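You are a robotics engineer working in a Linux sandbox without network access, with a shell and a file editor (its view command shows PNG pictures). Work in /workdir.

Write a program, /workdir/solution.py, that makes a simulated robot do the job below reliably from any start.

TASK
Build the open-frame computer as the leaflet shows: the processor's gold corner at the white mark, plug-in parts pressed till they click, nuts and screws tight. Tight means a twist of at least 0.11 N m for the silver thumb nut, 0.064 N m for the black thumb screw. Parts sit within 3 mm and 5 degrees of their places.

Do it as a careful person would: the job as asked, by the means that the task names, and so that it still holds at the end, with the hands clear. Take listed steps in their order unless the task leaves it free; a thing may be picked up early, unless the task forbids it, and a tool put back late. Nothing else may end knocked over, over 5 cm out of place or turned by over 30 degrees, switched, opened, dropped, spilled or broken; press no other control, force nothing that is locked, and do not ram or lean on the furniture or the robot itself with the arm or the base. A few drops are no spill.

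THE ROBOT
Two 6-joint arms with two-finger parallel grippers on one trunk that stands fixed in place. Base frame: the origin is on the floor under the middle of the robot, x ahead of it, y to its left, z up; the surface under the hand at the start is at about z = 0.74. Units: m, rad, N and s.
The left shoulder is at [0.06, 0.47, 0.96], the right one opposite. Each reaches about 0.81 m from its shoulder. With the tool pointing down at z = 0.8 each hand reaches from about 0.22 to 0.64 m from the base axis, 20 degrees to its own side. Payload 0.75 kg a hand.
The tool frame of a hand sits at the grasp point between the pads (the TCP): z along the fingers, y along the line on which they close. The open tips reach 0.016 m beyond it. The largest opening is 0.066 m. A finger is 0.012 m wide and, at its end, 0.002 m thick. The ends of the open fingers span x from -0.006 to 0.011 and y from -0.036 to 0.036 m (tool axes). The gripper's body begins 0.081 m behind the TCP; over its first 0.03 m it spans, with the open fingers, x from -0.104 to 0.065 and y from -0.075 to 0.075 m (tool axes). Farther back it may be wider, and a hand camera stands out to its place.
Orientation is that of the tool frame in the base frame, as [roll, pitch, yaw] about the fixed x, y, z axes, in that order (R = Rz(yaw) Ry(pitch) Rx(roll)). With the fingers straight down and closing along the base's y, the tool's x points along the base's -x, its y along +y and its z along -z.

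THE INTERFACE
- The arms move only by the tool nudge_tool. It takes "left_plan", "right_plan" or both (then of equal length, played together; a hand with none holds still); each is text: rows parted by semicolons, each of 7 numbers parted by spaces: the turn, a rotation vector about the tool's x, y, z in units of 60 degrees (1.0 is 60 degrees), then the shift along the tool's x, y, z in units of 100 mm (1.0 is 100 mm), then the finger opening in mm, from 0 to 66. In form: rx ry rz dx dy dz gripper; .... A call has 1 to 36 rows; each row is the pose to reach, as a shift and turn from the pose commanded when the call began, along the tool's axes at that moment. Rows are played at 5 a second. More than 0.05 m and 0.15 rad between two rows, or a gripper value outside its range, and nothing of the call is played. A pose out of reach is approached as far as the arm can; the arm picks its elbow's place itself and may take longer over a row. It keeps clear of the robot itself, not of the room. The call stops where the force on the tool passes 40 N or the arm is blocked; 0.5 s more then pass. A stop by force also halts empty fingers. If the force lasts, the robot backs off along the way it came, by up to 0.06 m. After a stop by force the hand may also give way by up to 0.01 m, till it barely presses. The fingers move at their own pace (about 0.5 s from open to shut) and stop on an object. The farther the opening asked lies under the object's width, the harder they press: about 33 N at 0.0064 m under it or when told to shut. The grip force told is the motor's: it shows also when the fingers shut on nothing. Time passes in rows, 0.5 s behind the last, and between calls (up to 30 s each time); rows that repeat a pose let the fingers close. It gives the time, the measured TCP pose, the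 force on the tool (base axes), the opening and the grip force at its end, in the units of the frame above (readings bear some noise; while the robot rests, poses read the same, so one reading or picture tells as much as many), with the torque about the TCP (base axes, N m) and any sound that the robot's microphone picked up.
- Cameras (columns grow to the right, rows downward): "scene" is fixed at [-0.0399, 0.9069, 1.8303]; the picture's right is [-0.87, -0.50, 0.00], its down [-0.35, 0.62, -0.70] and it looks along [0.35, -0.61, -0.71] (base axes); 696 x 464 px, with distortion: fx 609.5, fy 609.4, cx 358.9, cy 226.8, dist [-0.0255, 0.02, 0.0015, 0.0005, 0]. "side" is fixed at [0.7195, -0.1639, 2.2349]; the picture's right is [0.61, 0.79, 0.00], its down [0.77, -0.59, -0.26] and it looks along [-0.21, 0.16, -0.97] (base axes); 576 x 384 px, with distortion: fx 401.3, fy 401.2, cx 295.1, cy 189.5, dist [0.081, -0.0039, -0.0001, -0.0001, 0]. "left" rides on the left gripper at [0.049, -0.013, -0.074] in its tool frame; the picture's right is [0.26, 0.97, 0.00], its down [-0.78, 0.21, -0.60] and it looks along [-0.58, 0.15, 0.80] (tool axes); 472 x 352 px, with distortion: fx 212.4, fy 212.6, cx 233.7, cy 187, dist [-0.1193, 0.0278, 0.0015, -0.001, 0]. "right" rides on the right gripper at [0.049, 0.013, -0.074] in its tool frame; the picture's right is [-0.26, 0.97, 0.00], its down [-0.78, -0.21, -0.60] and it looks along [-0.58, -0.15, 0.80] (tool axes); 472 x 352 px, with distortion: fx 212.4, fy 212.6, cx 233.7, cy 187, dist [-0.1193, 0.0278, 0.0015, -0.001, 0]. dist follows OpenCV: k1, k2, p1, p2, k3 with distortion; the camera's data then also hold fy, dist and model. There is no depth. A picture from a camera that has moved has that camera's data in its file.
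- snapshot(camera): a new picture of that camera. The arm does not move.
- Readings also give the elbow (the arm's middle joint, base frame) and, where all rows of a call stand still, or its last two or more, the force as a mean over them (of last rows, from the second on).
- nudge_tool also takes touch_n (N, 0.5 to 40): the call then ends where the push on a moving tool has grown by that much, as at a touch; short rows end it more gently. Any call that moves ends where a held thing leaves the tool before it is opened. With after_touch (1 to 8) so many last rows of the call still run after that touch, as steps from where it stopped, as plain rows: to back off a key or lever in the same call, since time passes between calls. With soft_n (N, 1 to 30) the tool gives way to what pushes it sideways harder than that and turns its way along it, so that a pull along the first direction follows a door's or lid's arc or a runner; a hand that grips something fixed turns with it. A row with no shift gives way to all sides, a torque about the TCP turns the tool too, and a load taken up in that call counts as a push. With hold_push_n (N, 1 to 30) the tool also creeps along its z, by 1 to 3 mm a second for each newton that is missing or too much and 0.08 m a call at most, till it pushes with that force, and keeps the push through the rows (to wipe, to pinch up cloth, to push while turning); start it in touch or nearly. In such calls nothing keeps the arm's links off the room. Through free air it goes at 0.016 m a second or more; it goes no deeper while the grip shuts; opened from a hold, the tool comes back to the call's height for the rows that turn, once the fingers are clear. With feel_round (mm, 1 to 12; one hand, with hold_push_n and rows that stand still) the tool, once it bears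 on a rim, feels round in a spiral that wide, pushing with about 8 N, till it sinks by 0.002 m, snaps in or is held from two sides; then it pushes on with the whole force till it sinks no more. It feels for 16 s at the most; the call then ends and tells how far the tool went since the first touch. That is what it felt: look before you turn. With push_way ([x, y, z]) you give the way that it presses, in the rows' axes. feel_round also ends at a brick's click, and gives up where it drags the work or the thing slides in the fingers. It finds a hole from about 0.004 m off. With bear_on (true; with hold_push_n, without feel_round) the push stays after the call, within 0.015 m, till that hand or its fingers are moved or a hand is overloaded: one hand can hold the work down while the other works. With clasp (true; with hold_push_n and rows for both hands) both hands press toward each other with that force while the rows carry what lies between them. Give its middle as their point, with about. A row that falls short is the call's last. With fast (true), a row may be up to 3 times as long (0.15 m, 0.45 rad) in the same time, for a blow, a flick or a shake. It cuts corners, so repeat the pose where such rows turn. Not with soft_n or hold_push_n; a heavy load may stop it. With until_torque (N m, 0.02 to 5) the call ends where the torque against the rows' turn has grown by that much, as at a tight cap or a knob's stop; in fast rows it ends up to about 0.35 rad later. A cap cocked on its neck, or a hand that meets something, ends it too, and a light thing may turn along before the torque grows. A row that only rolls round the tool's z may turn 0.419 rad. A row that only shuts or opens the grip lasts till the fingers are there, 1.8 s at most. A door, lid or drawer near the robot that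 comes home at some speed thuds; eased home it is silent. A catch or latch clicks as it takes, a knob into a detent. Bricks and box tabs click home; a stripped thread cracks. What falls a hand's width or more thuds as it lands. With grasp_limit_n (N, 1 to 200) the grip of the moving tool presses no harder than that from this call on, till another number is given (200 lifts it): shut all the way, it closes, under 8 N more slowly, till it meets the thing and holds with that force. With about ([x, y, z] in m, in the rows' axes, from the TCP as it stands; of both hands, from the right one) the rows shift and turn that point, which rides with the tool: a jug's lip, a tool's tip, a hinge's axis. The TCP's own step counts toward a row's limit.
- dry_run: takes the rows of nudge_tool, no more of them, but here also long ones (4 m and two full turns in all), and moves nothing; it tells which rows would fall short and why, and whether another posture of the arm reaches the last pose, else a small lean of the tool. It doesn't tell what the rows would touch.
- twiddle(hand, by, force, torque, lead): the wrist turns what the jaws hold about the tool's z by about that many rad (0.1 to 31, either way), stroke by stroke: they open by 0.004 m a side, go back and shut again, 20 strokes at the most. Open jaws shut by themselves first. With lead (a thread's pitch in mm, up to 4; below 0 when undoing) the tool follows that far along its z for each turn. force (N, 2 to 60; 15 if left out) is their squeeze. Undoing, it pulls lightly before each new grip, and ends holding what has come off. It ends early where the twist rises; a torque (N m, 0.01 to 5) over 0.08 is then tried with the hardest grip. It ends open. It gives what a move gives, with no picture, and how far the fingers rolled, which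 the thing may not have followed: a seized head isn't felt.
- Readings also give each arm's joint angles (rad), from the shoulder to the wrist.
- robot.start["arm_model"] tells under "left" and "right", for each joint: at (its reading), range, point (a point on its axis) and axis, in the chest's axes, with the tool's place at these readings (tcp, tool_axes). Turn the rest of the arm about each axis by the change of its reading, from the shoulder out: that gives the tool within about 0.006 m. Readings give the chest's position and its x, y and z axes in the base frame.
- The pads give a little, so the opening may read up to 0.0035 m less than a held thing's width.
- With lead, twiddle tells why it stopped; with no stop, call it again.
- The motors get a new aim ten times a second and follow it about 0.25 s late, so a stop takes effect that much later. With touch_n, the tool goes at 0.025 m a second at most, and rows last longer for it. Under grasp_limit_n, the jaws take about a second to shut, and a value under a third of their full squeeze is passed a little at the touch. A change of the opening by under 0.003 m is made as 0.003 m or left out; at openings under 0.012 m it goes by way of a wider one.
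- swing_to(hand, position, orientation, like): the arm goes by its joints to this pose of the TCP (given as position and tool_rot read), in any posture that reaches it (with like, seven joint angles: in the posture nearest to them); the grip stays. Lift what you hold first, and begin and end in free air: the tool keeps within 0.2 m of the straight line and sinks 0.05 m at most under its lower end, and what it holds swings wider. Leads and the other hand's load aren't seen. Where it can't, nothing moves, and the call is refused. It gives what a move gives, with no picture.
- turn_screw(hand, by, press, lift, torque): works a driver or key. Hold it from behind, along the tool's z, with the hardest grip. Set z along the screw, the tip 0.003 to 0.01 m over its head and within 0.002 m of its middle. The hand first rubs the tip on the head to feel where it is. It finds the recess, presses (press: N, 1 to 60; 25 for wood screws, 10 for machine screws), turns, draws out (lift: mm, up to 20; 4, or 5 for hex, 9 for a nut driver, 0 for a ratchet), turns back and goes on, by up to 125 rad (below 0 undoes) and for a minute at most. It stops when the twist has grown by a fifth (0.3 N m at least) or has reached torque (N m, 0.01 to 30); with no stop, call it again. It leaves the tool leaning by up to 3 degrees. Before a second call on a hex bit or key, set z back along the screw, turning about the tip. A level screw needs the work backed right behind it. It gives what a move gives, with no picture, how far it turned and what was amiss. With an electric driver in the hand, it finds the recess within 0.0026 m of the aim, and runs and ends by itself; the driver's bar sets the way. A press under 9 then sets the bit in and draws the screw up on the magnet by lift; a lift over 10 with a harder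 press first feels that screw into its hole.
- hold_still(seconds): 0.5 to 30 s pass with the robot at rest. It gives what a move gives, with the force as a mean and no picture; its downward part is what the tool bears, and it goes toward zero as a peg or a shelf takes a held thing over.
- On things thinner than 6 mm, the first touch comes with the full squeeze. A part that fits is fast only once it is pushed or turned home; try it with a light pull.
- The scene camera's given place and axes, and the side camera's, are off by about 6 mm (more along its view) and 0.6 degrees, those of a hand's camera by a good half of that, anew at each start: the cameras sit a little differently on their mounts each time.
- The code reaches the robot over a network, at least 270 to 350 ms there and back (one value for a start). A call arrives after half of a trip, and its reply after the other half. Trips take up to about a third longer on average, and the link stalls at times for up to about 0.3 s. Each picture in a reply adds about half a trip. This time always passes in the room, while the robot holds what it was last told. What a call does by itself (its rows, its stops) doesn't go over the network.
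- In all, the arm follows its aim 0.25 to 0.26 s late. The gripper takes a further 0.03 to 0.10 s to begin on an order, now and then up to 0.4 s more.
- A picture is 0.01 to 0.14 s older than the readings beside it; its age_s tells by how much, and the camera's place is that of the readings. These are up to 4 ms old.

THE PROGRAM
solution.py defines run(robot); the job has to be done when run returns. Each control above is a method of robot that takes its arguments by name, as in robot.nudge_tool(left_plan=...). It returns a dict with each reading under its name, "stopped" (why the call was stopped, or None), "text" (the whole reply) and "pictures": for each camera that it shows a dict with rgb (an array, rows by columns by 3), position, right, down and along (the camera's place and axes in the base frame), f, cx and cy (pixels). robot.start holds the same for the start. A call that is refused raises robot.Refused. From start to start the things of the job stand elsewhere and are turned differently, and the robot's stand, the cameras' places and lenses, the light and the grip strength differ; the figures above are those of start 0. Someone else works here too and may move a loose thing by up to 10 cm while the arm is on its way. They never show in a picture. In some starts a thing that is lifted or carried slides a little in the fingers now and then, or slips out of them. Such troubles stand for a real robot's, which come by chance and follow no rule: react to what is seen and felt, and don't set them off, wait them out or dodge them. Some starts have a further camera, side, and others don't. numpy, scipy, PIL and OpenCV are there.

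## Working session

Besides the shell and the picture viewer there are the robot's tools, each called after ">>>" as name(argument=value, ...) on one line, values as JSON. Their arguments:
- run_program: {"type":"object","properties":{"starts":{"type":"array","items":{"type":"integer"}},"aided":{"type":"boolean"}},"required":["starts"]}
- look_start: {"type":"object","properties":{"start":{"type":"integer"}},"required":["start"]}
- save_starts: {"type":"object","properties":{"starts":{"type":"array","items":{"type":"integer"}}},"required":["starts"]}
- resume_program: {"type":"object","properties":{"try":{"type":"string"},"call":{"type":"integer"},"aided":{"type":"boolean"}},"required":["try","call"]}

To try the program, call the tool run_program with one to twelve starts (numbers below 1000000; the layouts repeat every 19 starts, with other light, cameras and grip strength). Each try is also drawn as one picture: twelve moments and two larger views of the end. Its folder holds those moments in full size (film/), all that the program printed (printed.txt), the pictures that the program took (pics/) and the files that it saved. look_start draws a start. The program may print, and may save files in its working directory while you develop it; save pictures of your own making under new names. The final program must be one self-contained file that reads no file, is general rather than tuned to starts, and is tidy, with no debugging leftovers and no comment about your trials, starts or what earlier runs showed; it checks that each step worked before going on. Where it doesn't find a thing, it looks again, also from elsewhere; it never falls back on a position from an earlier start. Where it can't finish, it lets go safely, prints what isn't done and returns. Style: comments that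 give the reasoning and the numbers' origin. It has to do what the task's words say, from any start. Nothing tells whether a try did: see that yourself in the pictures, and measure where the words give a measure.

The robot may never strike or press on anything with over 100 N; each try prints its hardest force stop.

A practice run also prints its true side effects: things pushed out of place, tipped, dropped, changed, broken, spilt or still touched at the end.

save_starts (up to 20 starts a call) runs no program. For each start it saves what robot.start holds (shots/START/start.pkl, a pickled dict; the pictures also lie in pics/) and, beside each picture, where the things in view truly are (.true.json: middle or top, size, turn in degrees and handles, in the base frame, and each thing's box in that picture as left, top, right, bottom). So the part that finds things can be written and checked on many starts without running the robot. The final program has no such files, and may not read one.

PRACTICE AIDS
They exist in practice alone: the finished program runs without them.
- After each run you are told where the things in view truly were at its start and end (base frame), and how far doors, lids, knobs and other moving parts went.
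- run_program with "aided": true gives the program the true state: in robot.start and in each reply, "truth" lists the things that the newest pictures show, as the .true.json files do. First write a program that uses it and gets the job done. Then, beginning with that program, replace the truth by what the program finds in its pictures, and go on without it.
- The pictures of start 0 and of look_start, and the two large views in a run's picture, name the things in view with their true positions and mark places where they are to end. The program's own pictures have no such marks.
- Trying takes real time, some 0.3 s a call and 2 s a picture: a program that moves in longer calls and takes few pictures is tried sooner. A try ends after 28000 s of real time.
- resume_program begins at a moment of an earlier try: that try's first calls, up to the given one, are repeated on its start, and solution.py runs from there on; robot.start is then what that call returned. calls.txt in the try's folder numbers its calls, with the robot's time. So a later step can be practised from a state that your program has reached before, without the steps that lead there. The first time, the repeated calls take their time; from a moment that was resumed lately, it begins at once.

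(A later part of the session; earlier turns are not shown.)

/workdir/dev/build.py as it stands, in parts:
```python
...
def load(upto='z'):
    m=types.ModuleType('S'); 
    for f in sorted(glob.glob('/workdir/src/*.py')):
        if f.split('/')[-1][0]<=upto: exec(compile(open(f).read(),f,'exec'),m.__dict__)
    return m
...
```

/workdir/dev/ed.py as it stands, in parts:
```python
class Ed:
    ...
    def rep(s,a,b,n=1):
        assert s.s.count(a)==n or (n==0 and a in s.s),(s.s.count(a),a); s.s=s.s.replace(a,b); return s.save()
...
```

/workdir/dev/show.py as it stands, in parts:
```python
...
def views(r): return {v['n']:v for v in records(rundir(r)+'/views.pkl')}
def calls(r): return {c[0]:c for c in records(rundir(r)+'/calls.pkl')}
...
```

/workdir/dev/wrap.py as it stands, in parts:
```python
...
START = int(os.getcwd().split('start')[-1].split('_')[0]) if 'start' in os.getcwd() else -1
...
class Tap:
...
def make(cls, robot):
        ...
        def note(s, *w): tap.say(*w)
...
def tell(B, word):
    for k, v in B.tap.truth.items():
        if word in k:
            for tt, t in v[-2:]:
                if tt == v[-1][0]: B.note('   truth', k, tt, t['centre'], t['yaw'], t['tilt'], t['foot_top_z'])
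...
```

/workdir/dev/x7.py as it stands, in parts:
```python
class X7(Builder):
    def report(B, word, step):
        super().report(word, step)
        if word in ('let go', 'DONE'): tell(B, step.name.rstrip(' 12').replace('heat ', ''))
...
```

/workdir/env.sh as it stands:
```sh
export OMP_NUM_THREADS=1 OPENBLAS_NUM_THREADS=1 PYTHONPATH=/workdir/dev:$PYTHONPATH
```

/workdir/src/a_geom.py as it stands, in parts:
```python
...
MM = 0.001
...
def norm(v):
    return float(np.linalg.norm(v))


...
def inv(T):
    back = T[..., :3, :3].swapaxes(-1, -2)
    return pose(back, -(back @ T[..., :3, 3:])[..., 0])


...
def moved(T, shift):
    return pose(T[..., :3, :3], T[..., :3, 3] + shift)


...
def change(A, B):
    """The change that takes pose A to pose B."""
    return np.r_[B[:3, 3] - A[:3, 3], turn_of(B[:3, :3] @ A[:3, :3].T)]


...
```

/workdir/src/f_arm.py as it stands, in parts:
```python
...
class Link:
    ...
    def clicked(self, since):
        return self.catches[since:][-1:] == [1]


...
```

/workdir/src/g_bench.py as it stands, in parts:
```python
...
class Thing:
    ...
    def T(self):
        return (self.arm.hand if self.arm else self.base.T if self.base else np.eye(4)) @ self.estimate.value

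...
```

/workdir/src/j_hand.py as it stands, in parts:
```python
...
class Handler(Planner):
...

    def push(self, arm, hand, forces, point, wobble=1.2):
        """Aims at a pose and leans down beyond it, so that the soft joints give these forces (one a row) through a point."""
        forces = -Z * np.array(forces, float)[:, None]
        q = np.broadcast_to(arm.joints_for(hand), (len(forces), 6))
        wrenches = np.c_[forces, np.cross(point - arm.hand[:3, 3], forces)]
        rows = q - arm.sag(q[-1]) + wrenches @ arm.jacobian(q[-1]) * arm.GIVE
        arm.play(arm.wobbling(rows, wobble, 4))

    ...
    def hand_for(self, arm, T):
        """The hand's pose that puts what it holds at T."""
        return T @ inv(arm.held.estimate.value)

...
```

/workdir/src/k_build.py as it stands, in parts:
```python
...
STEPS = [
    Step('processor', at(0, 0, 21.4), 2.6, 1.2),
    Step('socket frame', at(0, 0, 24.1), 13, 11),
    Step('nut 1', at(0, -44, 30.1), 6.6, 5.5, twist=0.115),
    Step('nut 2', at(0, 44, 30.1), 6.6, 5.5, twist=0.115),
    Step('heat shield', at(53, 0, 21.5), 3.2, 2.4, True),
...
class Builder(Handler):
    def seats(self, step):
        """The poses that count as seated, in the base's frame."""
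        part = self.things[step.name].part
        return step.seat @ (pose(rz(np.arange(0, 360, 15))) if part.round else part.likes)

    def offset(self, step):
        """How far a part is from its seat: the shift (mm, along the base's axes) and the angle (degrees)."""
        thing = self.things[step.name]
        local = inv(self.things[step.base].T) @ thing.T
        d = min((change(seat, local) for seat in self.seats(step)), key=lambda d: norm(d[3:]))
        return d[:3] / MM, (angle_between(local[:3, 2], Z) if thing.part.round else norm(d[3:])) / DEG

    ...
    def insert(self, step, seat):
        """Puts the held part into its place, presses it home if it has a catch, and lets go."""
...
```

```bash
cd /workdir; . ./env.sh; for s in 122 123 121 124 113; do echo == $s; awk '/STEP processor/{f=1} /STEP memory|STEP socket/{f=0} f' runs/023_start$s/log.txt | cut -c1-190 | grep -v "fits\|looked\|refit\|seek\|ring\|gold" | head -48; done
```

```text
== 122
26 86 STEP processor
28 91 LEG processor left 2.16 True [-0.011 -0.244 -0.97] [0.002 -0.258 -0.966] [0.351 -0.013 0.761] [0.001 0.001 1] True
30 96 confirm processor 0.537
32 100 settle [0.1 -2.6 1.4] [-0.565 -0.344 -0.019]
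33 103 settle [-0.336 -0.45 0.1] [-0.127 0.119 -0.125]
35 105 settle [0.427 0.034 -0.038] [0.037 -0.195 -0.165]
36 108 lid? 32.7 [290.5 373.7 759.2]
39 113 shut 32.7 34.2
41 115 lifted 32.7 [-1.1 -0.1 -0.1 -0.1 0.8 0.3]
43 123   * nudge_tool stopped in row 4 (left hand): the held thing left the tool; the commanded pose is now the measured one stopped in row 4 (left hand): the held thing left the tool; the c
43 123 TROUBLE processor stopped in row 4 (left hand): the held thing left the tool; the commanded pose is now the measured one
49 131 again 0.05/-0.44
59 152 LEG processor left 1.85 True [-0.176 -0.37 -0.912] [0.003 -0.258 -0.966] [0.35 -0.013 0.761] [0.001 0.001 1] True
61 159 confirm processor 0.324
63 162 settle [0.3 -0.2 2.3] [-0.288 -0.442 0.065]
65 165 settle [-0.7 -1 1.4] [-0.248 -0.222 -0.031]
66 168 settle [0.803 -0.671 0.234] [-0.193 -0.102 0.1]
67 170 lid? 22.1 [299.7 371.7 763.3]
70 174 settle [0.157 0.809 -0.321] [0.073 0.12 -0.035]
71 176 lid? 22.1 [299.4 370.8 762.1]
74 180 settle [-1.3 -0.2 -0.2] [-0.157 0.245 -0.274]
75 182 lid? 22.1 [299.5 370.4 761.2]
78 186 settle [0.745 0.931 -0.347] [0.131 -0.168 0.571]
79 188 lid? 22.1 [298.3 369.6 759.8]
82 192 settle [0.1 -1.3 0.3] [-0.003 -0.031 -0.197]
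83 194 lid? 22.3 [298 370.7 758.2]
86 198 settle [-0.422 0.107 0.359] [-0.082 0.027 -0.14]
87 200 shut 23.1 34.2
87 200 TROUBLE processor the fingers do not hold the part
95 213 again 0.31/0.94
105 237 LEG processor left 2.29 True [-0.153 0.003 -0.988] [-0.13 -0 -0.992] [0.35 -0.013 0.761] [0.001 0.001 1] True
107 243 confirm processor 0.575
109 247 settle [-0.366 0.024 -0.836] [-0.053 -0.12 0.2]
111 251 settle [0.021 0.7 -0.288] [-0.11 -0.235 -0.151]
112 252   * nudge_tool stopped in row 2 (left hand): the held thing left the tool; the commanded pose is now the measured one stopped in row 2 (left hand): the held thing left the tool; the 
112 252 TROUBLE processor stopped in row 2 (left hand): the held thing left the tool; the commanded pose is now the measured one
120 265 again 0.63/2.08
122 269 LEG processor left 3.22 True [-0.026 0.146 -0.989] [-0 0.131 -0.991] [0.35 -0.013 0.761] [0.001 0.001 1] True
124 276 confirm processor 0.584
126 280 settle [0.5 1.4 0.1] [-0.253 -0.201 -0.045]
128 283 settle [1 -0.7 1.4] [-0.665 -0.474 0.049]
129 286 settle [-0.845 -0.748 -0.867] [0.176 0.082 -0.122]
130 288 lid? 32.7 [289.5 371 759]
133 293 shut 32.9 34.2
135 295 lifted 32.9 [-1.2 -0.1 0.1 -0.3 -0.4 0]
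139 305 over [1.8 -1.9 40.7] [-0.8 -1.1 0.5] [-9.1 15.3 -0.2] 32.9
141 310 settle [0.3 -0.1 -7.9] [0.138 0.139 -0.037]
143 313 settle [-0.605 -0.024 0.735] [-0.459 0.25 -0.082]
== 123
24 80 STEP processor
26 84 LEG processor left 2.11 True [-0.011 -0.249 -0.968] [0.002 -0.258 -0.966] [0.355 -0.01 0.762] [0.001 0.001 1] True
28 92 confirm processor 0.552
30 96 settle [0.9 -1.9 1.1] [-0.343 -0.448 0.084]
32 99 settle [-0.683 0.475 -0.46] [0.018 0.004 -0.375]
33 102   * nudge_tool stopped in row 4 (left hand): the held thing left the tool; the commanded pose is now the measured one stopped in row 4 (left hand): the held thing left the tool; the c
33 102 TROUBLE processor stopped in row 4 (left hand): the held thing left the tool; the commanded pose is now the measured one
41 116 again 0.47/1.18
45 128 LEG processor left 2.35 True [-0.13 0.01 -0.991] [-0.13 0 -0.992] [0.355 -0.01 0.762] [0.001 0.001 1] True
47 131 confirm processor 0.56
49 135 settle [1.5 -0.6 0] [-0.293 -0.272 -0.022]
51 138 settle [0.605 -0.155 0.52] [-0.346 -0.153 -0.26]
52 141 lid? 32.8 [287 387.9 757.9]
55 146 shut 32.8 34.2
57 148 lifted 32.8 [1.5 0.1 -0.8 0 -0.3 0.1]
62 164 over [-2.4 -4.2 37.3] [-0.626 -0.033 -0.394] [-0.4 0.4 0.6] 32.8
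64 169 settle [1.5 3.2 -5.3] [0.963 0.387 0.066]
66 172 settle [-0.7 -0.1 -2.2] [0.117 -0.108 0.094]
67 172 hover [0.5 0 11] [-0.276 -0.86 -0.128] [5.7 -8.3 0.2] 32.8
68 176 down [-1.1 1 0.3] [0.39 0.176 -0.158] [4.7 -7.5 1.4] 32.8
71 181 seen [0.064 0.032 -0.766] [0.4 -2.1 -0.1] [3 -5 3.4] 32.8
72 185 slid [-0.136 0.273 -0.474] [0.14 0.063 -0.22] [4.7 -8.1 4] 32.8
74 185 home? [0.142 0.155 -0.736] [0.2 -1.1 -0.1] [4.7 -8.1 4] 32.8
79 193 let go [-0.5 2.6 1.7] [0.274 0.438 0.304]
79 193    truth processor 193 [0.355 -0.012 0.763] -90 0 [0.761 0.766]
79 193    truth processor 193 [0.355 -0.012 0.763] -90 0 [0.761 0.766]
83 207 MARK processor
83 207 TOOK processor 127 real 401
== 121
28 100 STEP processor
30 105 LEG processor left 2.33 True [-0.142 0.006 -0.99] [-0.13 0.002 -0.991] [0.353 -0.01 0.761] [0 0.002 1] True
32 109 confirm processor 0.576
34 113 settle [0.8 -2.5 0.6] [-0.623 -0.187 -0.028]
35 116 settle [1.4 -0.7 1] [-0.016 -0.245 -0.201]
37 119 settle [-0.268 0.175 -0.133] [-0.059 -0.211 -0.244]
38 121 lid? 32.7 [274.5 371.9 758.3]
41 127 shut 33 34.2
43 128 lifted 33 [-1.1 -0.3 -0.5 0.7 -0.8 -0.4]
48 147 over [-5.3 -6.5 34.4] [-1 -0.1 -0.8] [1.8 -3.8 0.2] 33
50 152 settle [3.3 3.7 -5.3] [0.553 0.108 0.681]
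52 155 settle [0.6 1.2 -0.8] [0.529 0.108 0.162]
54 158 settle [0.5 -3.3 2.2] [-0.406 -0.437 -0.011]
55 161 settle [0 -3.4 5.2] [-0.468 -0.384 -0.067]
55 161 TROUBLE processor something is in the way of the hand
59 166 swing 0.76@0 0.76@0 0.74@1 0.76@0 0.74@1 0.74@2
61 171 LEG processor left 2.43 True [-0.147 0.043 -0.988] [-0.131 0.028 -0.991] [0.352 -0.01 0.761] [0.001 0.001 1] True
66 182 over [-2.2 -1.6 31.8] [0 -1.1 -0.5] [-7.4 13.3 -0.3] 33
68 187 settle [2.1 0.8 0.7] [0.565 0.237 0.24]
70 190 settle [-1.8 -0.9 -1.1] [0.116 -0.347 -0.241]
72 193 settle [-1.8 -2.2 3.3] [-0.106 -0.318 -0.361]
73 196 settle [-1.6 -2.4 3.3] [-0.231 -0.15 -0.349]
74 196 hover [-0.2 2.5 4.9] [0.2 1.7 0.4] [-2.9 4.4 -2.1] 33
76 200 settle [0.4 -1.7 3.7] [-0.721 -0.627 -0.277]
77 203 settle [-1.6 -0.2 1.7] [0.039 0.199 -0.193]
78 205 settle [-0.472 -0.488 0.032] [-0.013 0.021 -0.073]
79 208 down [-1.5 1.6 2.4] [0.309 -0.009 0.051] [-4.1 7.2 0.8] 33
83 218 seen [1.5 -0.9 2.3] [0.3 -1.7 -0.3] [-3 4.2 0.3] 33
84 222 slid [-0.109 0.365 -0.387] [0.081 -0.345 0.082] [5.4 -7.3 0.1] 33
86 222 home? [-0.275 0.322 0.098] [0.285 -0.82 0.018] [5.4 -7.3 0.1] 33
91 229 let go [-0.367 0.179 -0.851] [0.4 -1.3 0.1]
91 229    truth processor 229 [0.355 -0.012 0.763] -90 0 [0.761 0.766]
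91 229    truth processor 229 [0.355 -0.012 0.763] -90 0 [0.761 0.766]
95 242 MARK processor
95 242 TOOK processor 141 real 470
== 124
27 97 STEP processor
29 100 LEG processor left 2.08 True [-0.008 -0.247 -0.969] [0.005 -0.259 -0.966] [0.351 -0.014 0.762] [0.002 0 1] True
31 106 confirm processor 0.541
33 110 settle [0.1 -2 1.6] [-0.717 -0.188 -0.165]
35 113 settle [-0.027 -0.659 0.333] [0.039 -0.044 -0.011]
36 115 lid? 32.7 [295.2 379.8 757.9]
39 121 shut 32.7 34.2
41 123 lifted 32.7 [1.3 -0.1 -1.1 0.3 1.3 0.3]
46 138 over [-7.2 -9.5 33.3] [-0.761 -0.083 0.116] [1 -2 0.5] 32.7
48 143 settle [2.8 2.9 -4.7] [-0.018 -0.03 0.476]
50 146 settle [-1.1 -0.6 1.7] [-0.251 -0.07 -0.123]
51 149 settle [-0.9 0.1 2.8] [0.157 0.002 -0.22]
52 149 hover [0.9 -0.1 6.8] [-0.157 -0 0.22] [2.7 -3.3 -3.2] 32.7
53 154 down [-0.5 0.8 1.2] [0.002 0.041 0.018] [-2.1 1.7 1.4] 32.7
56 158 seen [-0.164 0.236 -0.031] [-0.6 -0.006 -0.027] [-3.1 4.2 2] 32.7
57 162 slid [0.223 -0.399 -0.611] [-0.154 0.111 0.266] [5.5 -8.1 4.6] 32.7
59 162 home? [0.415 -0.345 -0.549] [0.174 0.068 0.129] [5.5 -8.1 4.6] 32.7
64 170 let go [-0.102 0.034 -0.423] [-0.923 -0.209 0.283]
64 170    truth processor 170 [0.355 -0.012 0.763] -90 0 [0.761 0.766]
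64 170    truth processor 170 [0.355 -0.012 0.763] -90 0 [0.761 0.766]
68 183 MARK processor
68 183 TOOK processor 86.6 real 383
== 113
24 78 STEP processor
26 82 LEG processor left 1.61 True [-0.146 0.007 -0.989] [-0.131 -0.001 -0.991] [0.308 0.037 0.761] [-0 0 1] True
28 86 confirm processor 0.522
30 90 settle [2 -0.9 1.5] [-0.368 -0.275 -0.167]
32 93 settle [0.053 -0.448 0.099] [-0.154 -0.142 0.035]
33 96 lid? 32.6 [249.4 426 757.8]
36 101 shut 32.6 34.2
38 103 lifted 32.6 [-1.4 0.1 -0.6 0.2 -1.4 0.1]
43 122 over [-1.6 -2.9 31.7] [-0.2 -0.068 -0.155] [-1.3 1.7 -0.6] 32.6
45 127 settle [1.4 1.1 -4] [0.504 0.506 0.573]
47 130 settle [-0.608 -0.801 0.448] [-0.158 -0.187 -0.046]
48 130 hover [0 0.8 8.8] [0.1 1.2 0.1] [-1.5 2.7 -1.2] 32.6
49 134 down [-0.545 0.554 -0.261] [0.055 0.114 0.128] [0.5 -1.1 1.9] 32.6
52 139 seen [0.317 -0.305 -0.985] [-0.1 -1.1 -0] [-2.9 4.6 4.6] 32.6
53 143 slid [0.2 -0.2 -1.4] [0.057 -0.005 0.192] [-3 4.5 5.1] 32.6
55 143 home? [0.3 -0.3 -1] [-0.1 -1.1 0.2] [-3 4.5 5.1] 32.6
60 151 let go [0.8 -0.2 -2.9] [0.1 -1.2 0.2]
60 151    truth processor 151 [0.305 0.038 0.763] -90 0 [0.761 0.766]
60 151    truth processor 151 [0.305 0.038 0.763] -90 0 [0.761 0.766]
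66 168 MARK processor
66 168 TOOK processor 90.7 real 334
```

```bash
cd /workdir; . ./env.sh; cat dev/tr.py; timeout 100 python3 dev/tr.py 23_122 processor | head -40; timeout 100 python3 dev/tr.py 23_123 processor | head -14
```

```text
"""tr.py RUN name [from to] : truth changes"""
import sys,pickle,glob
def records(f):
    with open(f,'rb') as h:
        while True:
            try: yield pickle.load(h)
            except EOFError: return
r=sys.argv[1]; d=glob.glob(f'/workdir/runs/*{r.split("_")[0]}_start{r.split("_")[1]}')[0]
lo,hi=(int(sys.argv[3]),int(sys.argv[4])) if len(sys.argv)>3 else (0,1e9)
last=None
for c in records(d+'/calls.pkl'):
    if not lo<=c[0]<=hi: continue
    T=[t for t in c[3].get('truth') or [] if any(w in t['name'] for w in sys.argv[2].split(','))and 'holder' not in t['name']]
    s=' | '.join(sorted({f"{t['name'][:6]} {t['centre']} {t['yaw']:.0f} {t['tilt']} {t.get('foot_top_z')}" for t in T}))
    if s and s!=last: print(c[0],c[1][:5],s); last=s
1 nudge proces [0.297, 0.375, 0.756] -90 0 [0.754, 0.759]
36 nudge proces [0.297, 0.374, 0.757] -90 0 [0.754, 0.759]
37 nudge proces [0.297, 0.374, 0.756] -90 0 [0.754, 0.759]
39 nudge proces [0.297, 0.375, 0.756] -90 0 [0.754, 0.759]
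40 nudge proces [0.3, 0.373, 0.779] -90 0 [0.777, 0.782]
42 nudge proces [0.299, 0.373, 0.779] -90 0 [0.776, 0.782]
43 nudge proces [0.303, 0.372, 0.756] -90 0 [0.754, 0.759]
67 nudge proces [0.301, 0.372, 0.756] -90 0 [0.754, 0.759]
71 nudge proces [0.3, 0.372, 0.756] -90 0 [0.754, 0.759]
79 nudge proces [0.296, 0.371, 0.756] -90 0 [0.754, 0.759]
83 nudge proces [0.296, 0.372, 0.756] -90 0 [0.754, 0.759]
87 nudge proces [0.297, 0.371, 0.757] -89 3 [0.754, 0.76]
89 nudge proces [0.295, 0.371, 0.756] -89 0 [0.754, 0.759]
130 nudge proces [0.296, 0.371, 0.756] -89 0 [0.754, 0.759]
134 nudge proces [0.299, 0.369, 0.777] -89 1 [0.774, 0.78]
135 snaps proces [0.298, 0.369, 0.777] -89 1 [0.774, 0.78]
136 nudge proces [0.355, -0.014, 0.804] -90 1 [0.802, 0.807]
137 nudge proces [0.357, -0.014, 0.805] -90 1 [0.802, 0.807]
140 nudge proces [0.355, -0.012, 0.781] -90 1 [0.779, 0.784]
142 nudge proces [0.356, -0.012, 0.773] -90 1 [0.77, 0.775]
143 snaps proces [0.356, -0.012, 0.773] -90 1 [0.77, 0.776]
145 nudge proces [0.354, -0.011, 0.765] -90 1 [0.762, 0.768]
146 nudge proces [0.355, -0.012, 0.763] -90 0 [0.761, 0.766]
152 nudge proces [0.355, -0.013, 0.767] -90 0 [0.764, 0.769]
153 nudge proces [0.355, -0.012, 0.763] -90 0 [0.761, 0.766]
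1 nudge proces [0.295, 0.385, 0.756] -91 0 [0.754, 0.759]
33 nudge proces [0.291, 0.385, 0.757] -92 4 [0.753, 0.761]
35 nudge proces [0.291, 0.385, 0.756] -92 0 [0.754, 0.759]
54 nudge proces [0.291, 0.385, 0.756] -91 0 [0.754, 0.759]
55 nudge proces [0.291, 0.384, 0.756] -92 1 [0.754, 0.759]
56 nudge proces [0.294, 0.382, 0.778] -92 1 [0.775, 0.781]
57 snaps proces [0.294, 0.383, 0.778] -92 1 [0.775, 0.781]
59 nudge proces [0.352, -0.017, 0.801] -91 0 [0.799, 0.804]
60 nudge proces [0.353, -0.016, 0.801] -91 0 [0.799, 0.804]
63 nudge proces [0.353, -0.016, 0.779] -90 0 [0.776, 0.781]
65 nudge proces [0.356, -0.012, 0.776] -90 1 [0.773, 0.778]
68 nudge proces [0.354, -0.011, 0.765] -90 2 [0.762, 0.768]
69 nudge proces [0.355, -0.012, 0.764] -90 1 [0.761, 0.766]
72 nudge proces [0.355, -0.012, 0.764] -90 1 [0.761, 0.767]
```

```bash
cd /workdir; . ./env.sh; timeout 100 python3 dev/mem.py 023; cat dev/x8.py; for s in 114 115 116; do echo == $s; awk '/STEP memory 1/{f=1} f' runs/023_start$s/log.txt | cut -c1-150 | grep -v "fits\|looked\|refit\|seek\|settle" | head -24; done
```

```text
023_start114 L0 1:OK2 y90 t2 z5 | 2:no9 y90 t2 z5 | 2:OK2 y89 t2 z5
023_start115 L1 1:OK2 y90 t1 z6 | 2:no13 y90 t1 z6 | 2:no13 y90 t1 z5
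023_start116 L2 1:no12 y90 t1 z5 | 1:OK8 y90 t0 z5 | 2:no12 y-89 t2 z5 | 2:OK2 y-90 t2 z6
023_start117 L3 1:no12 y-90 t2 z5 | 1:no13 y-90 t3 z5 | 2:no11 y-90 t2 z5 | 2:no11 y-90 t2 z5 | 2:no12 y-90 t2 z5
023_start118 L4 1:no11 y90 t1 z5 | 1:OK2 y90 t2 z5 | 2:no13 y90 t3 z5 | 2:no6 y90 t3 z5
023_start119 L5 1:no8 y90 t2 z5 | 1:no12 y89 t2 z5 | 1:no13 y90 t2 z5 | 2:no14 y90 t3 z5 | 2:no13 y90 t2 z6
023_start120 L6 1:no14 y-90 t3 z5 | 1:OK2 y-90 t2 z6 | 2:no12 y90 t1 z5 | 2:no12 y90 t3 z6
023_start121 L7 1:OK2 y-90 t3 z5 | 2:OK2 y-90 t1 z5
023_start122 L8 1:no10 y91 t4 z5 | 1:no12 ? | 2:OK1 y-90 t4 z5
023_start123 L9 1:no12 y-90 t2 z6 | 1:no15 y-91 t2 z6 | 2:OK2 y-90 t3 z6
023_start124 L10 1:OK2 y90 t2 z6 | 2:OK11 y-90 t2 z6
class X8(X7):
    def press_home(B, step, wanted, since):
        thing = B.things[step.name]; arm = thing.arm
        if thing.kind != 'memory': return super().press_home(step, wanted, since)
        R = B.things['frame'].T[:3, :3]
        def press():
            B.press(arm, wanted(B.offset(step)[0][2] - 3), thing.T[:3, 3], 20, since); B.report('pressed', step)
            return B.link.clicked(since)
        def probe(name, d, yaw=0, force=2):
            h = B.offset(step)[0][2] - 0.5
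            hand = turned(moved(wanted(h), R @ np.array([*d, 0]) * MM), Z * yaw * DEG, thing.T[:3, 3])
            B.push(arm, hand, [force] * 4, thing.T[:3, 3], 1.5); B.report('probe ' + name, step)
        if press(): return
        B.glance(arm, thing); B.report('looked.', step); tell(B, 'memory module')
        s = np.sign(B.offset(step)[0][1])
        for group in ([('y-', (0, -4 * s)), ('y+', (0, 4 * s))], [('x+', (4, -2 * s)), ('x-', (-4, -2 * s))], [('yaw+', (0, 0), 3), ('yaw-', (0, 0), -3)]):
            for p in group: probe(*p)
            probe('mid', (0, -0.5 * s))
            if press(): return
        B.glance(arm, thing); tell(B, 'memory module')
X7 = X8
== 114
26 98 STEP memory 1
26 98 LEG memory 1 left 0.609 True [-0.135 -0.001 -0.991] [-0.13 -0.001 -0.992] [0.359 0.083 0.759] [0.001 0.001 1] True
28 104 confirm memory 1 0.477
35 118 shut 6.1 7
37 119 lifted 6.1 [-4.7 1 0.3 -0.1 -10.1 1.5]
37 119 LEG memory 1 left 0.332 True [-0.117 -0.006 -0.993] [0.302 0.011 -0.953] [0.358 0.083 0.76] [0 -0.001 1] True
42 137 over [0.8 -6.4 38.3] [-2 -10.5 1.3] [2 -4.9 -0.4] 6.1
48 148 hover [0.3 0.9 17.8] [0.068 0.265 -0.161] [2.1 -2.6 -2.2] 6.1
49 152 down [-0.1 -0.7 6.1] [-0.12 -0.098 0.047] [-0.4 0 1.9] 6.1
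50 157 ring [0.1 -0.5 5.6] [-0.104 -0.338 -0.064] [0.1 0.6 2.5] 6.1
51 162 ring [0 -0.3 5.4] [-0.111 -0.223 0.049] [0.4 -0.8 2.5] 6.1
52 166 ring [0 -0.3 5.1] [-0.11 -0.224 0.049] [0.1 1.9 2.3] 6.1
54 166 seen [-0.3 -0 6] [-0.142 0.021 0.105] [0.1 1.9 2.3] 6.1
55 171 slid [0 -0.5 5.2] [0.087 -0.032 0.029] [-3.1 5.7 8.2] 6.1
56 173 press 6 [0.1 -0.5 2.8] [-1.5 1 10.6]
57 175 press 9.5 [-0.1 -0.5 1.4] [0 -0.1 15.3]
58 178   * nudge_tool None heard: snap
58 178 press 13 [-0.4 -0.2 -1.8] [2.3 -2.3 17.1]
59 180 pressed [-0.324 -0.157 0.754] [-0.023 -0.17 -0.154] [1.5 -1.9 -0.4] 6.1
62 184 MARK memory 1
62 184 TOOK memory 1 86.6 real 383
62 184 STEP memory 2
62 184 LEG memory 2 left 0.953 True [-0.128 0.007 -0.992] [-0.13 0.001 -0.991] [0.359 0.109 0.76] [0 0.003 1] True
65 197 confirm memory 2 0.379
== 115
24 88 STEP memory 1
24 88 LEG memory 1 left 0.999 True [-0.127 -0.024 -0.992] [0.131 0.001 -0.991] [0.361 -0.019 0.76] [-0.001 -0 1] True
26 94 confirm memory 1 0.434
34 110 shut 6.1 7
36 112 lifted 6.1 [-1.2 -0.2 -0.3 2.1 -0.1 1.1]
41 132 over [2.5 -1.9 42.2] [-0.2 -5.9 1] [-1.3 4.5 -1.3] 6.1
48 146 hover [1 2.2 16.5] [0.42 0.568 0.124] [-2.6 2.8 -0.7] 6.1
53 158 down [-0.3 -1.1 7.4] [-0.093 -0.094 -0.245] [3.4 -5.6 4.2] 6.1
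54 162 ring [-0.6 -0.8 6.5] [-0.207 -0.103 -0.294] [-3.3 6 0.5] 6.1
55 167 ring [-0.7 -0.6 6.4] [-0.261 -0.104 -0.235] [4.8 -7.5 2.2] 6.1
56 172 ring [-0.7 -0.1 6.4] [-0.204 0.012 -0.121] [-2.6 2.8 0.8] 6.1
57 177 ring [-0.8 -0 6.1] [-0.094 0.128 -0.18] [-2.8 4.6 1.1] 6.1
59 177 seen [-0.3 -0.1 5.5] [-0.1 -1.1 0] [-2.8 4.6 1.1] 6.1
60 181 slid [-0.3 -0.4 5.1] [-0.159 0.012 -0.001] [-3.5 6.9 6] 6.1
61 184 press 6 [-0.2 -0.3 2.6] [2.9 -4.8 9.7]
62 186 press 9.5 [-0.3 -0.2 1.9] [-1.2 3.8 13.3]
63 188   * nudge_tool None heard: snap
63 188 press 13 [0 0.5 -2.8] [-0.1 0.9 15.7]
64 191 pressed [-0.218 0.29 -0.746] [-0.042 0.118 0.024] [4.2 -5.2 -1] 6.1
67 195 MARK memory 1
67 195 TOOK memory 1 107 real 411
67 195 STEP memory 2
67 195 LEG memory 2 left 1.21 True [-0.129 0.026 -0.991] [0.132 0.002 -0.991] [0.362 0.006 0.76] [-0.001 -0.001 1] True
70 208 confirm memory 2 0.487
== 116
32 117 STEP memory 1
32 117 LEG memory 1 left 0.608 True [-0.13 -0.001 -0.992] [0.131 0.001 -0.991] [0.37 0.031 0.759] [-0.001 -0.001 1] True
34 120 confirm memory 1 0.468
39 130 shut 6.1 7
41 132 lifted 6.1 [-4.1 -0.3 1.9 2.4 -7.8 1.2]
46 152 over [2.5 -1.3 38.6] [-0.8 -9.2 0.7] [0.4 -0.4 -0.9] 6.1
53 165 hover [-0.3 1.6 15.9] [-0.052 0.313 0.074] [1.9 -2.5 -1.3] 6.1
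54 169 down [-0.8 -1.1 6.4] [-0.324 -0.121 -0.18] [0.9 -2.4 4.2] 6.1
55 174 ring [-1 -1 5.7] [-0.036 -0.02 -0.209] [-2.4 1.5 2.9] 6.1
56 179 ring [-1.1 -0.7 5.5] [-0.324 -0.004 -0.068] [-0.2 -0.6 3.2] 6.1
57 183 ring [-1 -0.8 5.4] [-0.149 0.041 -0.222] [-3.2 4.3 1.2] 6.1
58 188 ring [-0.9 -0.7 5] [-0.33 -0.124 -0.354] [-0.1 -1.5 2.5] 6.1
60 188 seen [-0.6 -0.9 5.4] [-0.796 -0.694 -0.274] [-0.1 -1.5 2.5] 6.1
61 193 slid [-0.7 -1 5.3] [-0.257 -0.149 -0.113] [-1.3 0.8 9.4] 6.1
62 195 press 6 [-0.7 -0.9 2.7] [-3.8 3.3 10.7]
63 197 press 9.5 [-0.5 -0.5 1.8] [-3.1 2.5 15.2]
64 199 press 13 [-0.5 -0.3 1.4] [-0.5 -0.9 22.2]
65 202 pressed [-1 -0.9 3.2] [0.034 0.069 -0.09] [2.7 -4.1 0.4] 6.1
66 202    truth memory module 202 [0.36 0.03 0.783] 90 1 [0.763 0.803]
66 202    truth memory module 202 [0.362 0.182 0.765] -90 0 [0.746 0.785]
67 205 probe y- [-0.7 -0.5 3.6] [-0.703 -0.3 -0.258] [-0.3 0.4 -1.3] 6.1
68 207 probe y+ [-0.9 -0.9 3.5] [0.514 0.278 -0.097] [-0.1 -0.6 3.1] 6.1
69 209 probe mid [-0.8 -0.9 3.4] [-0.304 -0.025 -0.227] [-1.3 1.8 1.5] 6.1
70 212 press 6 [-0.5 -0.8 3.2] [1.1 -2.7 12.2]
```

```bash
cd /workdir; . ./env.sh; cp -r src dev/src_bak_023; for s in 115 117 119 118; do grep -n "looked\.\|STEP" runs/023_start$s/log.txt | cut -c1-120 | head -5; done
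python3 - <<'E'
import sys; sys.path.insert(0,'dev')
from ed import Ed
e=Ed('j_hand.py')
e.rep('''    def push(self, arm, hand, forces, point, wobble=1.2):
        """Aims at a pose and leans down beyond it, so that the soft joints give these forces (one a row) through a point."""
        forces = -Z * np.array(forces, float)[:, None]
''','''    def push(self, arm, hand, forces, point, wobble=1.2, aside=0):
        """Aims at a pose and leans beyond it, so that the soft joints give these forces (one a row) down and aside through a point."""
        forces = aside - Z * np.array(forces, float)[:, None]
''')
E
cat dev/ed.py
cat > dev/res.py <<'E'
def records(f):
    with open(f, 'rb') as h:
        while True:
            try: yield pickle.load(h)
            except EOFError: return
def from_view(cls, robot, run):
    """A builder in the state of the last view of an earlier try that was taken at or before the resumed moment."""
    d = f'/workdir/runs/{run}_start{START}'
    n = max(c[0] for c in records(d + '/calls.pkl') if abs((c[3].get('t') or -9) - robot.start['t']) < 0.3)
    st = [v for v in records(d + '/views.pkl') if v['n'] <= n][-1]
    os.makedirs('/workdir/states', exist_ok=True)
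    pickle.dump(('view', st['state']), open(f'/workdir/states/{START}_{robot.start["t"]:.1f}.pkl', 'wb'))
    B = make(cls, robot); B.note('from view', st['n'], n)
    last = [c[3] for c in records(d + '/calls.pkl') if c[0] <= n and 'left_position' in c[3]][-1]
    for arm in B.arms: arm.reply = last
    return B
E
cat > dev/x9.py <<'E'
def run(robot):
    B = from_view(X7, robot, '023')
    thing = B.arms[0].held; step = [s for s in STEPS if s.name == thing.name][0]; arm = thing.arm; base = B.things['frame']
    local = inv(base.T) @ thing.T
    seat = min(B.seats(step), key=lambda seat: norm(change(seat, local)[3:]))
    wanted = lambda h: B.hand_for(arm, moved(base.T @ seat, Z * h * MM))
    since = len(B.link.catches); B.report('start', step); tell(B, 'memory module')
    h = B.offset(step)[0][2]
    for N, A in ((4, 2), (4, 4), (7, 4), (7, 7), (10, 7), (13, 7), (13, 10)):
        for s in (1, -1):
            B.push(arm, wanted(h - 1), [N] * 3, thing.T[:3, 3], 1.2, base.T[:3, 1] * A * s * np.array([[.5], [1], [1]])); B.report(f'rock {N} {A * s}', step)
            if START > 0: tell(B, 'memory module')
        B.push(arm, wanted(h - 3), [8, 11, 13], thing.T[:3, 3], 1.2); B.report('press', step)
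        if B.link.clicked(since): break
        B.push(arm, wanted(h), [8, 5, 3], thing.T[:3, 3], 1.2)
    B.push(arm, arm.hand, [8, 4, 1], thing.T[:3, 3], 1.2)
E
python3 dev/build.py dev/wrap.py dev/x7.py dev/res.py dev/x9.py; ls runs/023_start115; grep -c . runs/023_start115/calls.txt; sed -n 1,3p runs/023_start115/calls.txt
```

```text
8:24 88 STEP memory 1
49:67 195 STEP memory 2
84:105 288 looked. [-0.5 0.3 1.6] [-0.269 -0.093 -0.217] [-4.8 9.8 -4.3] 6.1
129:146 383 looked. [-0.8 0.8 1.7] [-0.293 -0.092 -0.202] [-0.7 3.3 -5.1] 6.1
9:24 79 STEP memory 1
54:68 193 looked. [-0.2 -0.1 4.9] [-0.239 -0.074 0.079] [4.7 -5.3 -0.8] 6
100:108 287 looked. [0.8 -0.3 4.4] [-0.57 -0.311 -0.004] [4.9 -4.2 -1.5] 6
162:163 407 STEP memory 2
190:191 463 looked. [0.4 -2.8 4.9] [-0.466 -0.017 -0.098] [4.5 -3.8 1.1] 6
19:49 220 STEP memory 1
46:79 285 looked. [0.3 -0.3 5.1] [0.183 -0.187 -0.084] [1.3 -2.1 2.5] 6
87:116 365 looked. [-0.4 -0.5 4.3] [0.177 -0.274 -0.461] [-3.7 7.1 -4.3] 6
129:154 447 looked. [-0.3 0.3 5.2] [0.188 -0.256 -0.146] [7.3 -10.8 -0.7] 6
188:194 531 STEP memory 2
9:24 77 STEP memory 1
37:55 150 looked. [-0.7 -1.5 5.4] [-0.162 -0.063 -0.168] [0.2 -0.7 0.9] 5.9
87:99 251 STEP memory 2
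153:164 416 looked. [-1.2 0.4 3.5] [0.219 -0.06 0.284] [-1.1 3 -3.9] 5.9
204:218 534 looked. [-1.1 -0.2 4.1] [0.175 -0.084 0.101] [-1.6 2.7 -2.3] 5.9
class Ed:
    def __init__(s,p): s.p=p if '/' in p else '/workdir/src/'+p; s.s=open(s.p).read()
    def rep(s,a,b,n=1):
        assert s.s.count(a)==n or (n==0 and a in s.s),(s.s.count(a),a); s.s=s.s.replace(a,b); return s.save()
    def cut(s,a,b,new):
        i=s.s.index(a); j=s.s.index(b,i) if b else len(s.s); s.s=s.s[:i]+new+s.s[j:]; return s.save()
    def save(s): open(s.p,'w').write(s.s); return s
NO ATTR reshape 598
2751 lines
calls.pkl
calls.txt
film
film.png
log.txt
pics
printed.txt
solution.py
views.pkl
216
1 2.5 s nudge_tool
2 2.9 s snapshot
3 10.7 s nudge_tool
```

>>> resume_program(try="023_start118", call=55, aided=true)

```text
start 118: the program crashed; ended at 151 s after 0 calls; force stops 0; side effects: rig memory0 is still touched; picture: runs/024_start118/film.png
truly, at the start (base frame, m): processor middle [0.297, 0.375, 0.756], turned -90.0 degrees; red socket frame middle [0.362, -0.255, 0.757], turned -90.0 degrees; cooler fan middle [0.422, 0.37, 0.792], turned -90.0 degrees; silver thumb nut middle [0.267, -0.209, 0.753], turned -107.0 degrees; silver thumb nut middle [0.253, -0.286, 0.748], turned -5.0 degrees; gold heat shield middle [0.357, 0.375, 0.752], turned -90.0 degrees; memory module middle [0.362, 0.28, 0.765], turned -90.0 degrees; memory module middle [0.362, 0.232, 0.765], turned -90.0 degrees; tower cooler middle [0.554, 0.398, 0.781], turned -105.0 degrees; sound card middle [0.439, -0.328, 0.8], turned -90.0 degrees; graphics card middle [0.594, -0.293, 0.763], turned -134.0 degrees; black thumb screw middle [0.222, -0.322, 0.747], turned 136.0 degrees; black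 thumb screw middle [0.248, -0.4, 0.747], turned 149.0 degrees; purple system disk middle [0.512, 0.245, 0.796], turned -90.0 degrees; open computer frame middle [0.407, 0.01, 0.801], turned -90.0 degrees; card holder middle [0.412, -0.3, 0.761], turned -90.0 degrees
truly, at the end (base frame, m): processor middle [0.297, 0.375, 0.756], turned -90.0 degrees; red socket frame middle [0.362, -0.255, 0.757], turned -90.0 degrees; cooler fan middle [0.422, 0.37, 0.792], turned -90.0 degrees; silver thumb nut middle [0.267, -0.209, 0.753], turned -107.0 degrees; silver thumb nut middle [0.253, -0.286, 0.748], turned -5.0 degrees; gold heat shield middle [0.357, 0.375, 0.752], turned -90.0 degrees; memory module middle [0.36, 0.079, 0.784], turned 90.0 degrees; memory module middle [0.362, 0.232, 0.765], turned -90.0 degrees; tower cooler middle [0.554, 0.398, 0.781], turned -105.0 degrees; sound card middle [0.439, -0.328, 0.8], turned -90.0 degrees; graphics card middle [0.594, -0.293, 0.763], turned -134.0 degrees; black thumb screw middle [0.222, -0.322, 0.747], turned 136.0 degrees; black thumb screw middle [0.248, -0.4, 0.747], turned 149.0 degrees; purple system disk middle [0.512, 0.245, 0.796], turned -90.0 degrees; open computer frame middle [0.407, 0.011, 0.801], turned -90.0 degrees; memory holder middle [0.412, 0.32, 0.754], turned -90.0 degrees
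Traceback (most recent call last):
  File "solution.py", line 2737, in run
    B = from_view(X7, robot, '023')
  File "solution.py", line 2728, in from_view
    n = max(c[0] for c in records(d + '/calls.pkl') if abs((c[3].get('t') or -9) - robot.start['t']) < 0.3)
ValueError: max() iterable argument is empty
```

```bash
cd /workdir; . ./env.sh; python3 - <<'E'
s=open('dev/res.py').read()
s=s.replace("def from_view(cls, robot, run):","def from_view(cls, robot):").replace("    d = f'/workdir/runs/{run}_start{START}'\n    n = max(c[0] for c in records(d + '/calls.pkl') if abs((c[3].get('t') or -9) - robot.start['t']) < 0.3)\n","    run, n = json.load(open('/workdir/dev/resume.json'))[str(START)]\n    d = f'/workdir/runs/{run}_start{START}'\n")
open('dev/res.py','w').write(s)
E
sed -i "s/from_view(X7, robot, '023')/from_view(X7, robot)/" dev/x9.py; echo '{"118":["023",55],"117":["023",68],"119":["023",79]}' > dev/resume.json; python3 dev/build.py dev/wrap.py dev/x7.py dev/res.py dev/x9.py; sed -n 53,56p runs/023_start118/calls.txt; cat runs/024_start118/calls.txt | tail -3
```

```text
NO ATTR reshape 598
2751 lines
53 147.8 s nudge_tool
54 150.1 s nudge_tool
55 150.4 s snapshot
56 153.4 s nudge_tool
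53 147.8 s nudge_tool
54 150.1 s nudge_tool
55 150.4 s snapshot
```

>>> resume_program(try="023_start118", call=55, aided=true)

```text
start 118: the program ran to its end; ended at 187 s after 16 calls; force stops 0; side effects: rig memory0 is still touched; picture: runs/025_start118/film.png
truly, at the start (base frame, m): processor middle [0.297, 0.375, 0.756], turned -90.0 degrees; red socket frame middle [0.362, -0.255, 0.757], turned -90.0 degrees; cooler fan middle [0.422, 0.37, 0.792], turned -90.0 degrees; silver thumb nut middle [0.267, -0.209, 0.753], turned -107.0 degrees; silver thumb nut middle [0.253, -0.286, 0.748], turned -5.0 degrees; gold heat shield middle [0.357, 0.375, 0.752], turned -90.0 degrees; memory module middle [0.362, 0.28, 0.765], turned -90.0 degrees; memory module middle [0.362, 0.232, 0.765], turned -90.0 degrees; tower cooler middle [0.554, 0.398, 0.781], turned -105.0 degrees; sound card middle [0.439, -0.328, 0.8], turned -90.0 degrees; graphics card middle [0.594, -0.293, 0.763], turned -134.0 degrees; black thumb screw middle [0.222, -0.322, 0.747], turned 136.0 degrees; black thumb screw middle [0.248, -0.4, 0.747], turned 149.0 degrees; purple system disk middle [0.512, 0.245, 0.796], turned -90.0 degrees; open computer frame middle [0.407, 0.01, 0.801], turned -90.0 degrees; card holder middle [0.412, -0.3, 0.761], turned -90.0 degrees
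truly, at the end (base frame, m): processor middle [0.297, 0.375, 0.756], turned -90.0 degrees; red socket frame middle [0.362, -0.255, 0.757], turned -90.0 degrees; cooler fan middle [0.422, 0.37, 0.792], turned -90.0 degrees; silver thumb nut middle [0.267, -0.209, 0.753], turned -107.0 degrees; silver thumb nut middle [0.253, -0.286, 0.748], turned -5.0 degrees; gold heat shield middle [0.357, 0.375, 0.752], turned -90.0 degrees; memory module middle [0.36, 0.08, 0.779], turned 90.0 degrees; memory module middle [0.362, 0.232, 0.765], turned -90.0 degrees; tower cooler middle [0.554, 0.398, 0.781], turned -105.0 degrees; sound card middle [0.439, -0.328, 0.8], turned -90.0 degrees; graphics card middle [0.594, -0.293, 0.763], turned -134.0 degrees; black thumb screw middle [0.222, -0.322, 0.747], turned 136.0 degrees; black thumb screw middle [0.248, -0.4, 0.747], turned 149.0 degrees; purple system disk middle [0.512, 0.245, 0.796], turned -90.0 degrees; open computer frame middle [0.407, 0.011, 0.801], turned -90.0 degrees; memory holder middle [0.412, 0.32, 0.754], turned -90.0 degrees
```

```bash
cd /workdir; cut -c1-150 runs/025_start118/log.txt | grep -v "0.765\]"
```

```text
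0 150 resumed /workdir/states/118_150.4.pkl view
0 150 from view 55 55
0 150 start [-0.7 -1.6 5.4] [-0.282 -0.03 -0.139] [0.2 -0.7 0.9] 5.9
1 153 rock 4 2 [-0.7 -1.3 5.3] [0.004 -0.024 -0.172] [3.8 -8.4 8.1] 5.9
1 153    truth memory module 153 [0.36 0.079 0.784] 90 2 [0.764 0.804]
2 155 rock 4 -2 [-0.8 -1.8 5.2] [-0.282 -0.029 -0.141] [-4.4 6.2 7.6] 5.9
2 155    truth memory module 155 [0.36 0.079 0.784] 90 1 [0.764 0.804]
3 157 press [-0.5 -0.9 4.4] [-0.167 -0.138 0.097] [-1.8 2 22.1] 5.9
5 162 rock 4 4 [-0.7 -0.6 4.3] [0.006 -0.134 -0.062] [1.7 -6 5] 6.2
5 162    truth memory module 162 [0.36 0.08 0.783] 90 2 [0.764 0.803]
6 164 rock 4 -4 [-0.7 -1.3 4.2] [-0.289 0.263 0.253] [-6 10.8 6] 6.2
6 164    truth memory module 164 [0.36 0.079 0.783] 90 1 [0.764 0.803]
7 166 press [-0.4 -0.7 4.1] [-0.166 -0.021 -0.024] [-2.1 1.5 23.2] 5.9
9 171 rock 7 4 [-0.5 -0.4 3.9] [0.122 -0.015 -0.23] [0.9 -3.5 10.6] 6.2
9 171    truth memory module 171 [0.36 0.08 0.783] 90 2 [0.763 0.803]
10 173 rock 7 -4 [-0.6 -1.2 3.4] [-0.287 0.266 0.19] [0.2 2.9 10.3] 5.9
10 173    truth memory module 173 [0.36 0.08 0.783] 90 1 [0.763 0.803]
11 175 press [-0.4 -0.6 3.3] [-0.163 -0.018 -0.144] [-1.4 1.4 21.7] 5.9
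13 180 rock 7 7 [-0.8 1.4 2.3] [0.466 -0.004 -0.266] [5.8 -12.8 9] 6.2
13 180    truth memory module 180 [0.36 0.081 0.782] 90 2 [0.762 0.802]
14 182 rock 7 -7 [-0.4 -0.5 1.4] [-0.116 0.39 0.253] [-7 13.6 8.7] 6.2
14 182    truth memory module 182 [0.36 0.08 0.781] 90 1 [0.762 0.801]
15 184   * nudge_tool None heard: snap
15 184 press [-0.435 0.032 -0.878] [0.119 0.224 -0.017] [1.1 -2.7 19.5] 5.9
```

```bash
cd /workdir; . ./env.sh; cat > dev/x9.py <<'E'
def run(robot):
    B = from_view(X7, robot)
    thing = B.arms[0].held; step = [s for s in STEPS if s.name == thing.name][0]; arm = thing.arm; base = B.things['frame']
    local = inv(base.T) @ thing.T
    seat = min(B.seats(step), key=lambda seat: norm(change(seat, local)[3:]))
    wanted = lambda h: B.hand_for(arm, moved(base.T @ seat, Z * h * MM))
    since = len(B.link.catches); B.report('start', step); tell(B, 'memory module')
    n = np.arange(20)
    for N, A in ((8, 7), (8, 7), (10, 9), (10, 9), (12, 11), (6, 9)):
        h = B.offset(step)[0][2]
        sway = np.sin(n * np.pi / 4) * np.minimum(1, (20 - n) / 6)
        B.push(arm, wanted(h - 1), np.minimum(N, 3 + 2 * n), thing.T[:3, 3], 1.2, base.T[:3, 1] * A * sway[:, None]); B.report(f'rock {N} {A}', step); tell(B, 'memory module')
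        if B.link.clicked(since): break
        B.push(arm, wanted(B.offset(step)[0][2] - 3), [10, 12, 13], thing.T[:3, 3], 1.2); B.report('press', step)
        if B.link.clicked(since): break
    B.push(arm, arm.hand, [8, 4, 1], thing.T[:3, 3], 1.2); tell(B, 'memory module')
E
python3 dev/build.py dev/wrap.py dev/x7.py dev/res.py dev/x9.py
```

```text
NO ATTR reshape 598
2751 lines
```

>>> resume_program(try="023_start117", call=68, aided=true)

```text
start 117: the program ran to its end; ended at 220 s after 7 calls; force stops 0; side effects: rig memory0 is still touched; picture: runs/026_start117/film.png
truly, at the start (base frame, m): processor middle [0.297, 0.425, 0.756], turned -90.0 degrees; red socket frame middle [0.362, -0.205, 0.757], turned -90.0 degrees; cooler fan middle [0.422, 0.42, 0.792], turned -90.0 degrees; silver thumb nut middle [0.271, -0.159, 0.753], turned -69.0 degrees; silver thumb nut middle [0.299, -0.207, 0.753], turned 61.0 degrees; gold heat shield middle [0.357, 0.425, 0.752], turned -90.0 degrees; memory module middle [0.362, 0.33, 0.765], turned -90.0 degrees; memory module middle [0.362, 0.282, 0.765], turned -90.0 degrees; tower cooler middle [0.563, 0.471, 0.778], turned -27.0 degrees; sound card middle [0.439, -0.278, 0.8], turned -90.0 degrees; graphics card middle [0.592, -0.281, 0.763], turned 112.0 degrees; black thumb screw middle [0.31, -0.247, 0.753], turned -43.0 degrees; black thumb screw middle [0.297, -0.332, 0.759], turned -90.0 degrees; purple system disk middle [0.512, 0.295, 0.796], turned -90.0 degrees; card holder middle [0.412, -0.25, 0.761], turned -90.0 degrees; open computer frame middle [0.407, 0.06, 0.801], turned -90.0 degrees
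truly, at the end (base frame, m): processor middle [0.297, 0.425, 0.756], turned -90.0 degrees; red socket frame middle [0.362, -0.205, 0.757], turned -90.0 degrees; cooler fan middle [0.422, 0.42, 0.792], turned -90.0 degrees; silver thumb nut middle [0.271, -0.159, 0.753], turned -69.0 degrees; silver thumb nut middle [0.299, -0.207, 0.753], turned 61.0 degrees; gold heat shield middle [0.357, 0.425, 0.752], turned -90.0 degrees; memory module middle [0.36, 0.13, 0.779], turned -90.0 degrees; memory module middle [0.362, 0.282, 0.765], turned -90.0 degrees; tower cooler middle [0.563, 0.471, 0.778], turned -27.0 degrees; sound card middle [0.439, -0.278, 0.8], turned -90.0 degrees; graphics card middle [0.592, -0.281, 0.763], turned 112.0 degrees; black thumb screw middle [0.31, -0.247, 0.753], turned -43.0 degrees; black thumb screw middle [0.297, -0.332, 0.759], turned -90.0 degrees; purple system disk middle [0.512, 0.295, 0.796], turned -90.0 degrees; open computer frame middle [0.407, 0.061, 0.801], turned -90.0 degrees; memory holder middle [0.412, 0.37, 0.754], turned -90.0 degrees
```

>>> resume_program(try="023_start119", call=79, aided=true)

```text
start 119: the program crashed; ended at 304 s after 5 calls; force stops 1, the hardest at 40 N; side effects: rig memory0 is still touched; picture: runs/027_start119/film.png
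truly, at the start (base frame, m): processor middle [0.275, 0.284, 0.756], turned -93.0 degrees; red socket frame middle [0.376, -0.359, 0.757], turned -87.0 degrees; cooler fan middle [0.4, 0.273, 0.792], turned -93.0 degrees; silver thumb nut middle [0.281, -0.28, 0.749], turned 4.0 degrees; silver thumb nut middle [0.307, -0.372, 0.753], turned -87.0 degrees; gold heat shield middle [0.335, 0.281, 0.752], turned -93.0 degrees; memory module middle [0.336, 0.186, 0.765], turned -93.0 degrees; memory module middle [0.334, 0.138, 0.765], turned -93.0 degrees; tower cooler middle [0.539, 0.321, 0.781], turned 146.0 degrees; sound card middle [0.457, -0.428, 0.8], turned -87.0 degrees; graphics card middle [0.657, -0.459, 0.758], turned -74.0 degrees; black thumb screw middle [0.253, -0.434, 0.747], turned -90.0 degrees; black thumb screw middle [0.285, -0.479, 0.753], turned -13.0 degrees; purple system disk middle [0.484, 0.144, 0.796], turned -93.0 degrees; open computer frame middle [0.407, -0.09, 0.801], turned -90.0 degrees; memory holder middle [0.388, 0.223, 0.754], turned -93.0 degrees
truly, at the end (base frame, m): processor middle [0.275, 0.284, 0.756], turned -93.0 degrees; red socket frame middle [0.376, -0.359, 0.757], turned -87.0 degrees; cooler fan middle [0.4, 0.273, 0.792], turned -93.0 degrees; silver thumb nut middle [0.281, -0.28, 0.749], turned 4.0 degrees; silver thumb nut middle [0.307, -0.372, 0.753], turned -87.0 degrees; gold heat shield middle [0.335, 0.281, 0.752], turned -93.0 degrees; memory module middle [0.36, -0.013, 0.777], turned 90.0 degrees; memory module middle [0.333, 0.138, 0.765], turned -93.0 degrees; tower cooler middle [0.539, 0.321, 0.781], turned 146.0 degrees; sound card middle [0.457, -0.428, 0.8], turned -87.0 degrees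; graphics card middle [0.657, -0.459, 0.758], turned -74.0 degrees; black thumb screw middle [0.253, -0.434, 0.747], turned -90.0 degrees; black thumb screw middle [0.285, -0.479, 0.753], turned -13.0 degrees; purple system disk middle [0.484, 0.144, 0.796], turned -93.0 degrees; open computer frame middle [0.407, -0.09, 0.801], turned -90.0 degrees; memory holder middle [0.387, 0.224, 0.754], turned -93.0 degrees
Traceback (most recent call last):
  File "solution.py", line 2747, in run
    B.push(arm, wanted(h - 1), np.minimum(N, 3 + 2 * n), thing.T[:3, 3], 1.2, base.T[:3, 1] * A * sway[:, None]); B.report(f'rock {N} {A}', step); tell(B, 'memory module')
    ~~~~~~^^^^^^^^^^^^^^^^^^^^^^^^^^^^^^^^^^^^^^^^^^^^^^^^^^^^^^^^^^^^^^^^^^^^^^^^^^^^^^^^^^^^^^^^^^^^^^^^^^^^^^
  File "solution.py", line 2060, in push
    arm.play(arm.wobbling(rows, wobble, 4))
    ~~~~~~~~^^^^^^^^^^^^^^^^^^^^^^^^^^^^^^^
  File "solution.py", line 1114, in play
    self.send(turn_of(steps[:, :3, :3]), steps[:, :3, 3], **options)
    ~~~~~~~~~^^^^^^^^^^^^^^^^^^^^^^^^^^^^^^^^^^^^^^^^^^^^^^^^^^^^^^^
  File "solution.py", line 1131, in send
    raise Stopped(self.reply['stopped'])
<run_path>.Stopped: stopped in row 9 (left hand): the force on the tool passed its limit at 40 N (the readings are from after the stop); the commanded pose is now the measured one
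```

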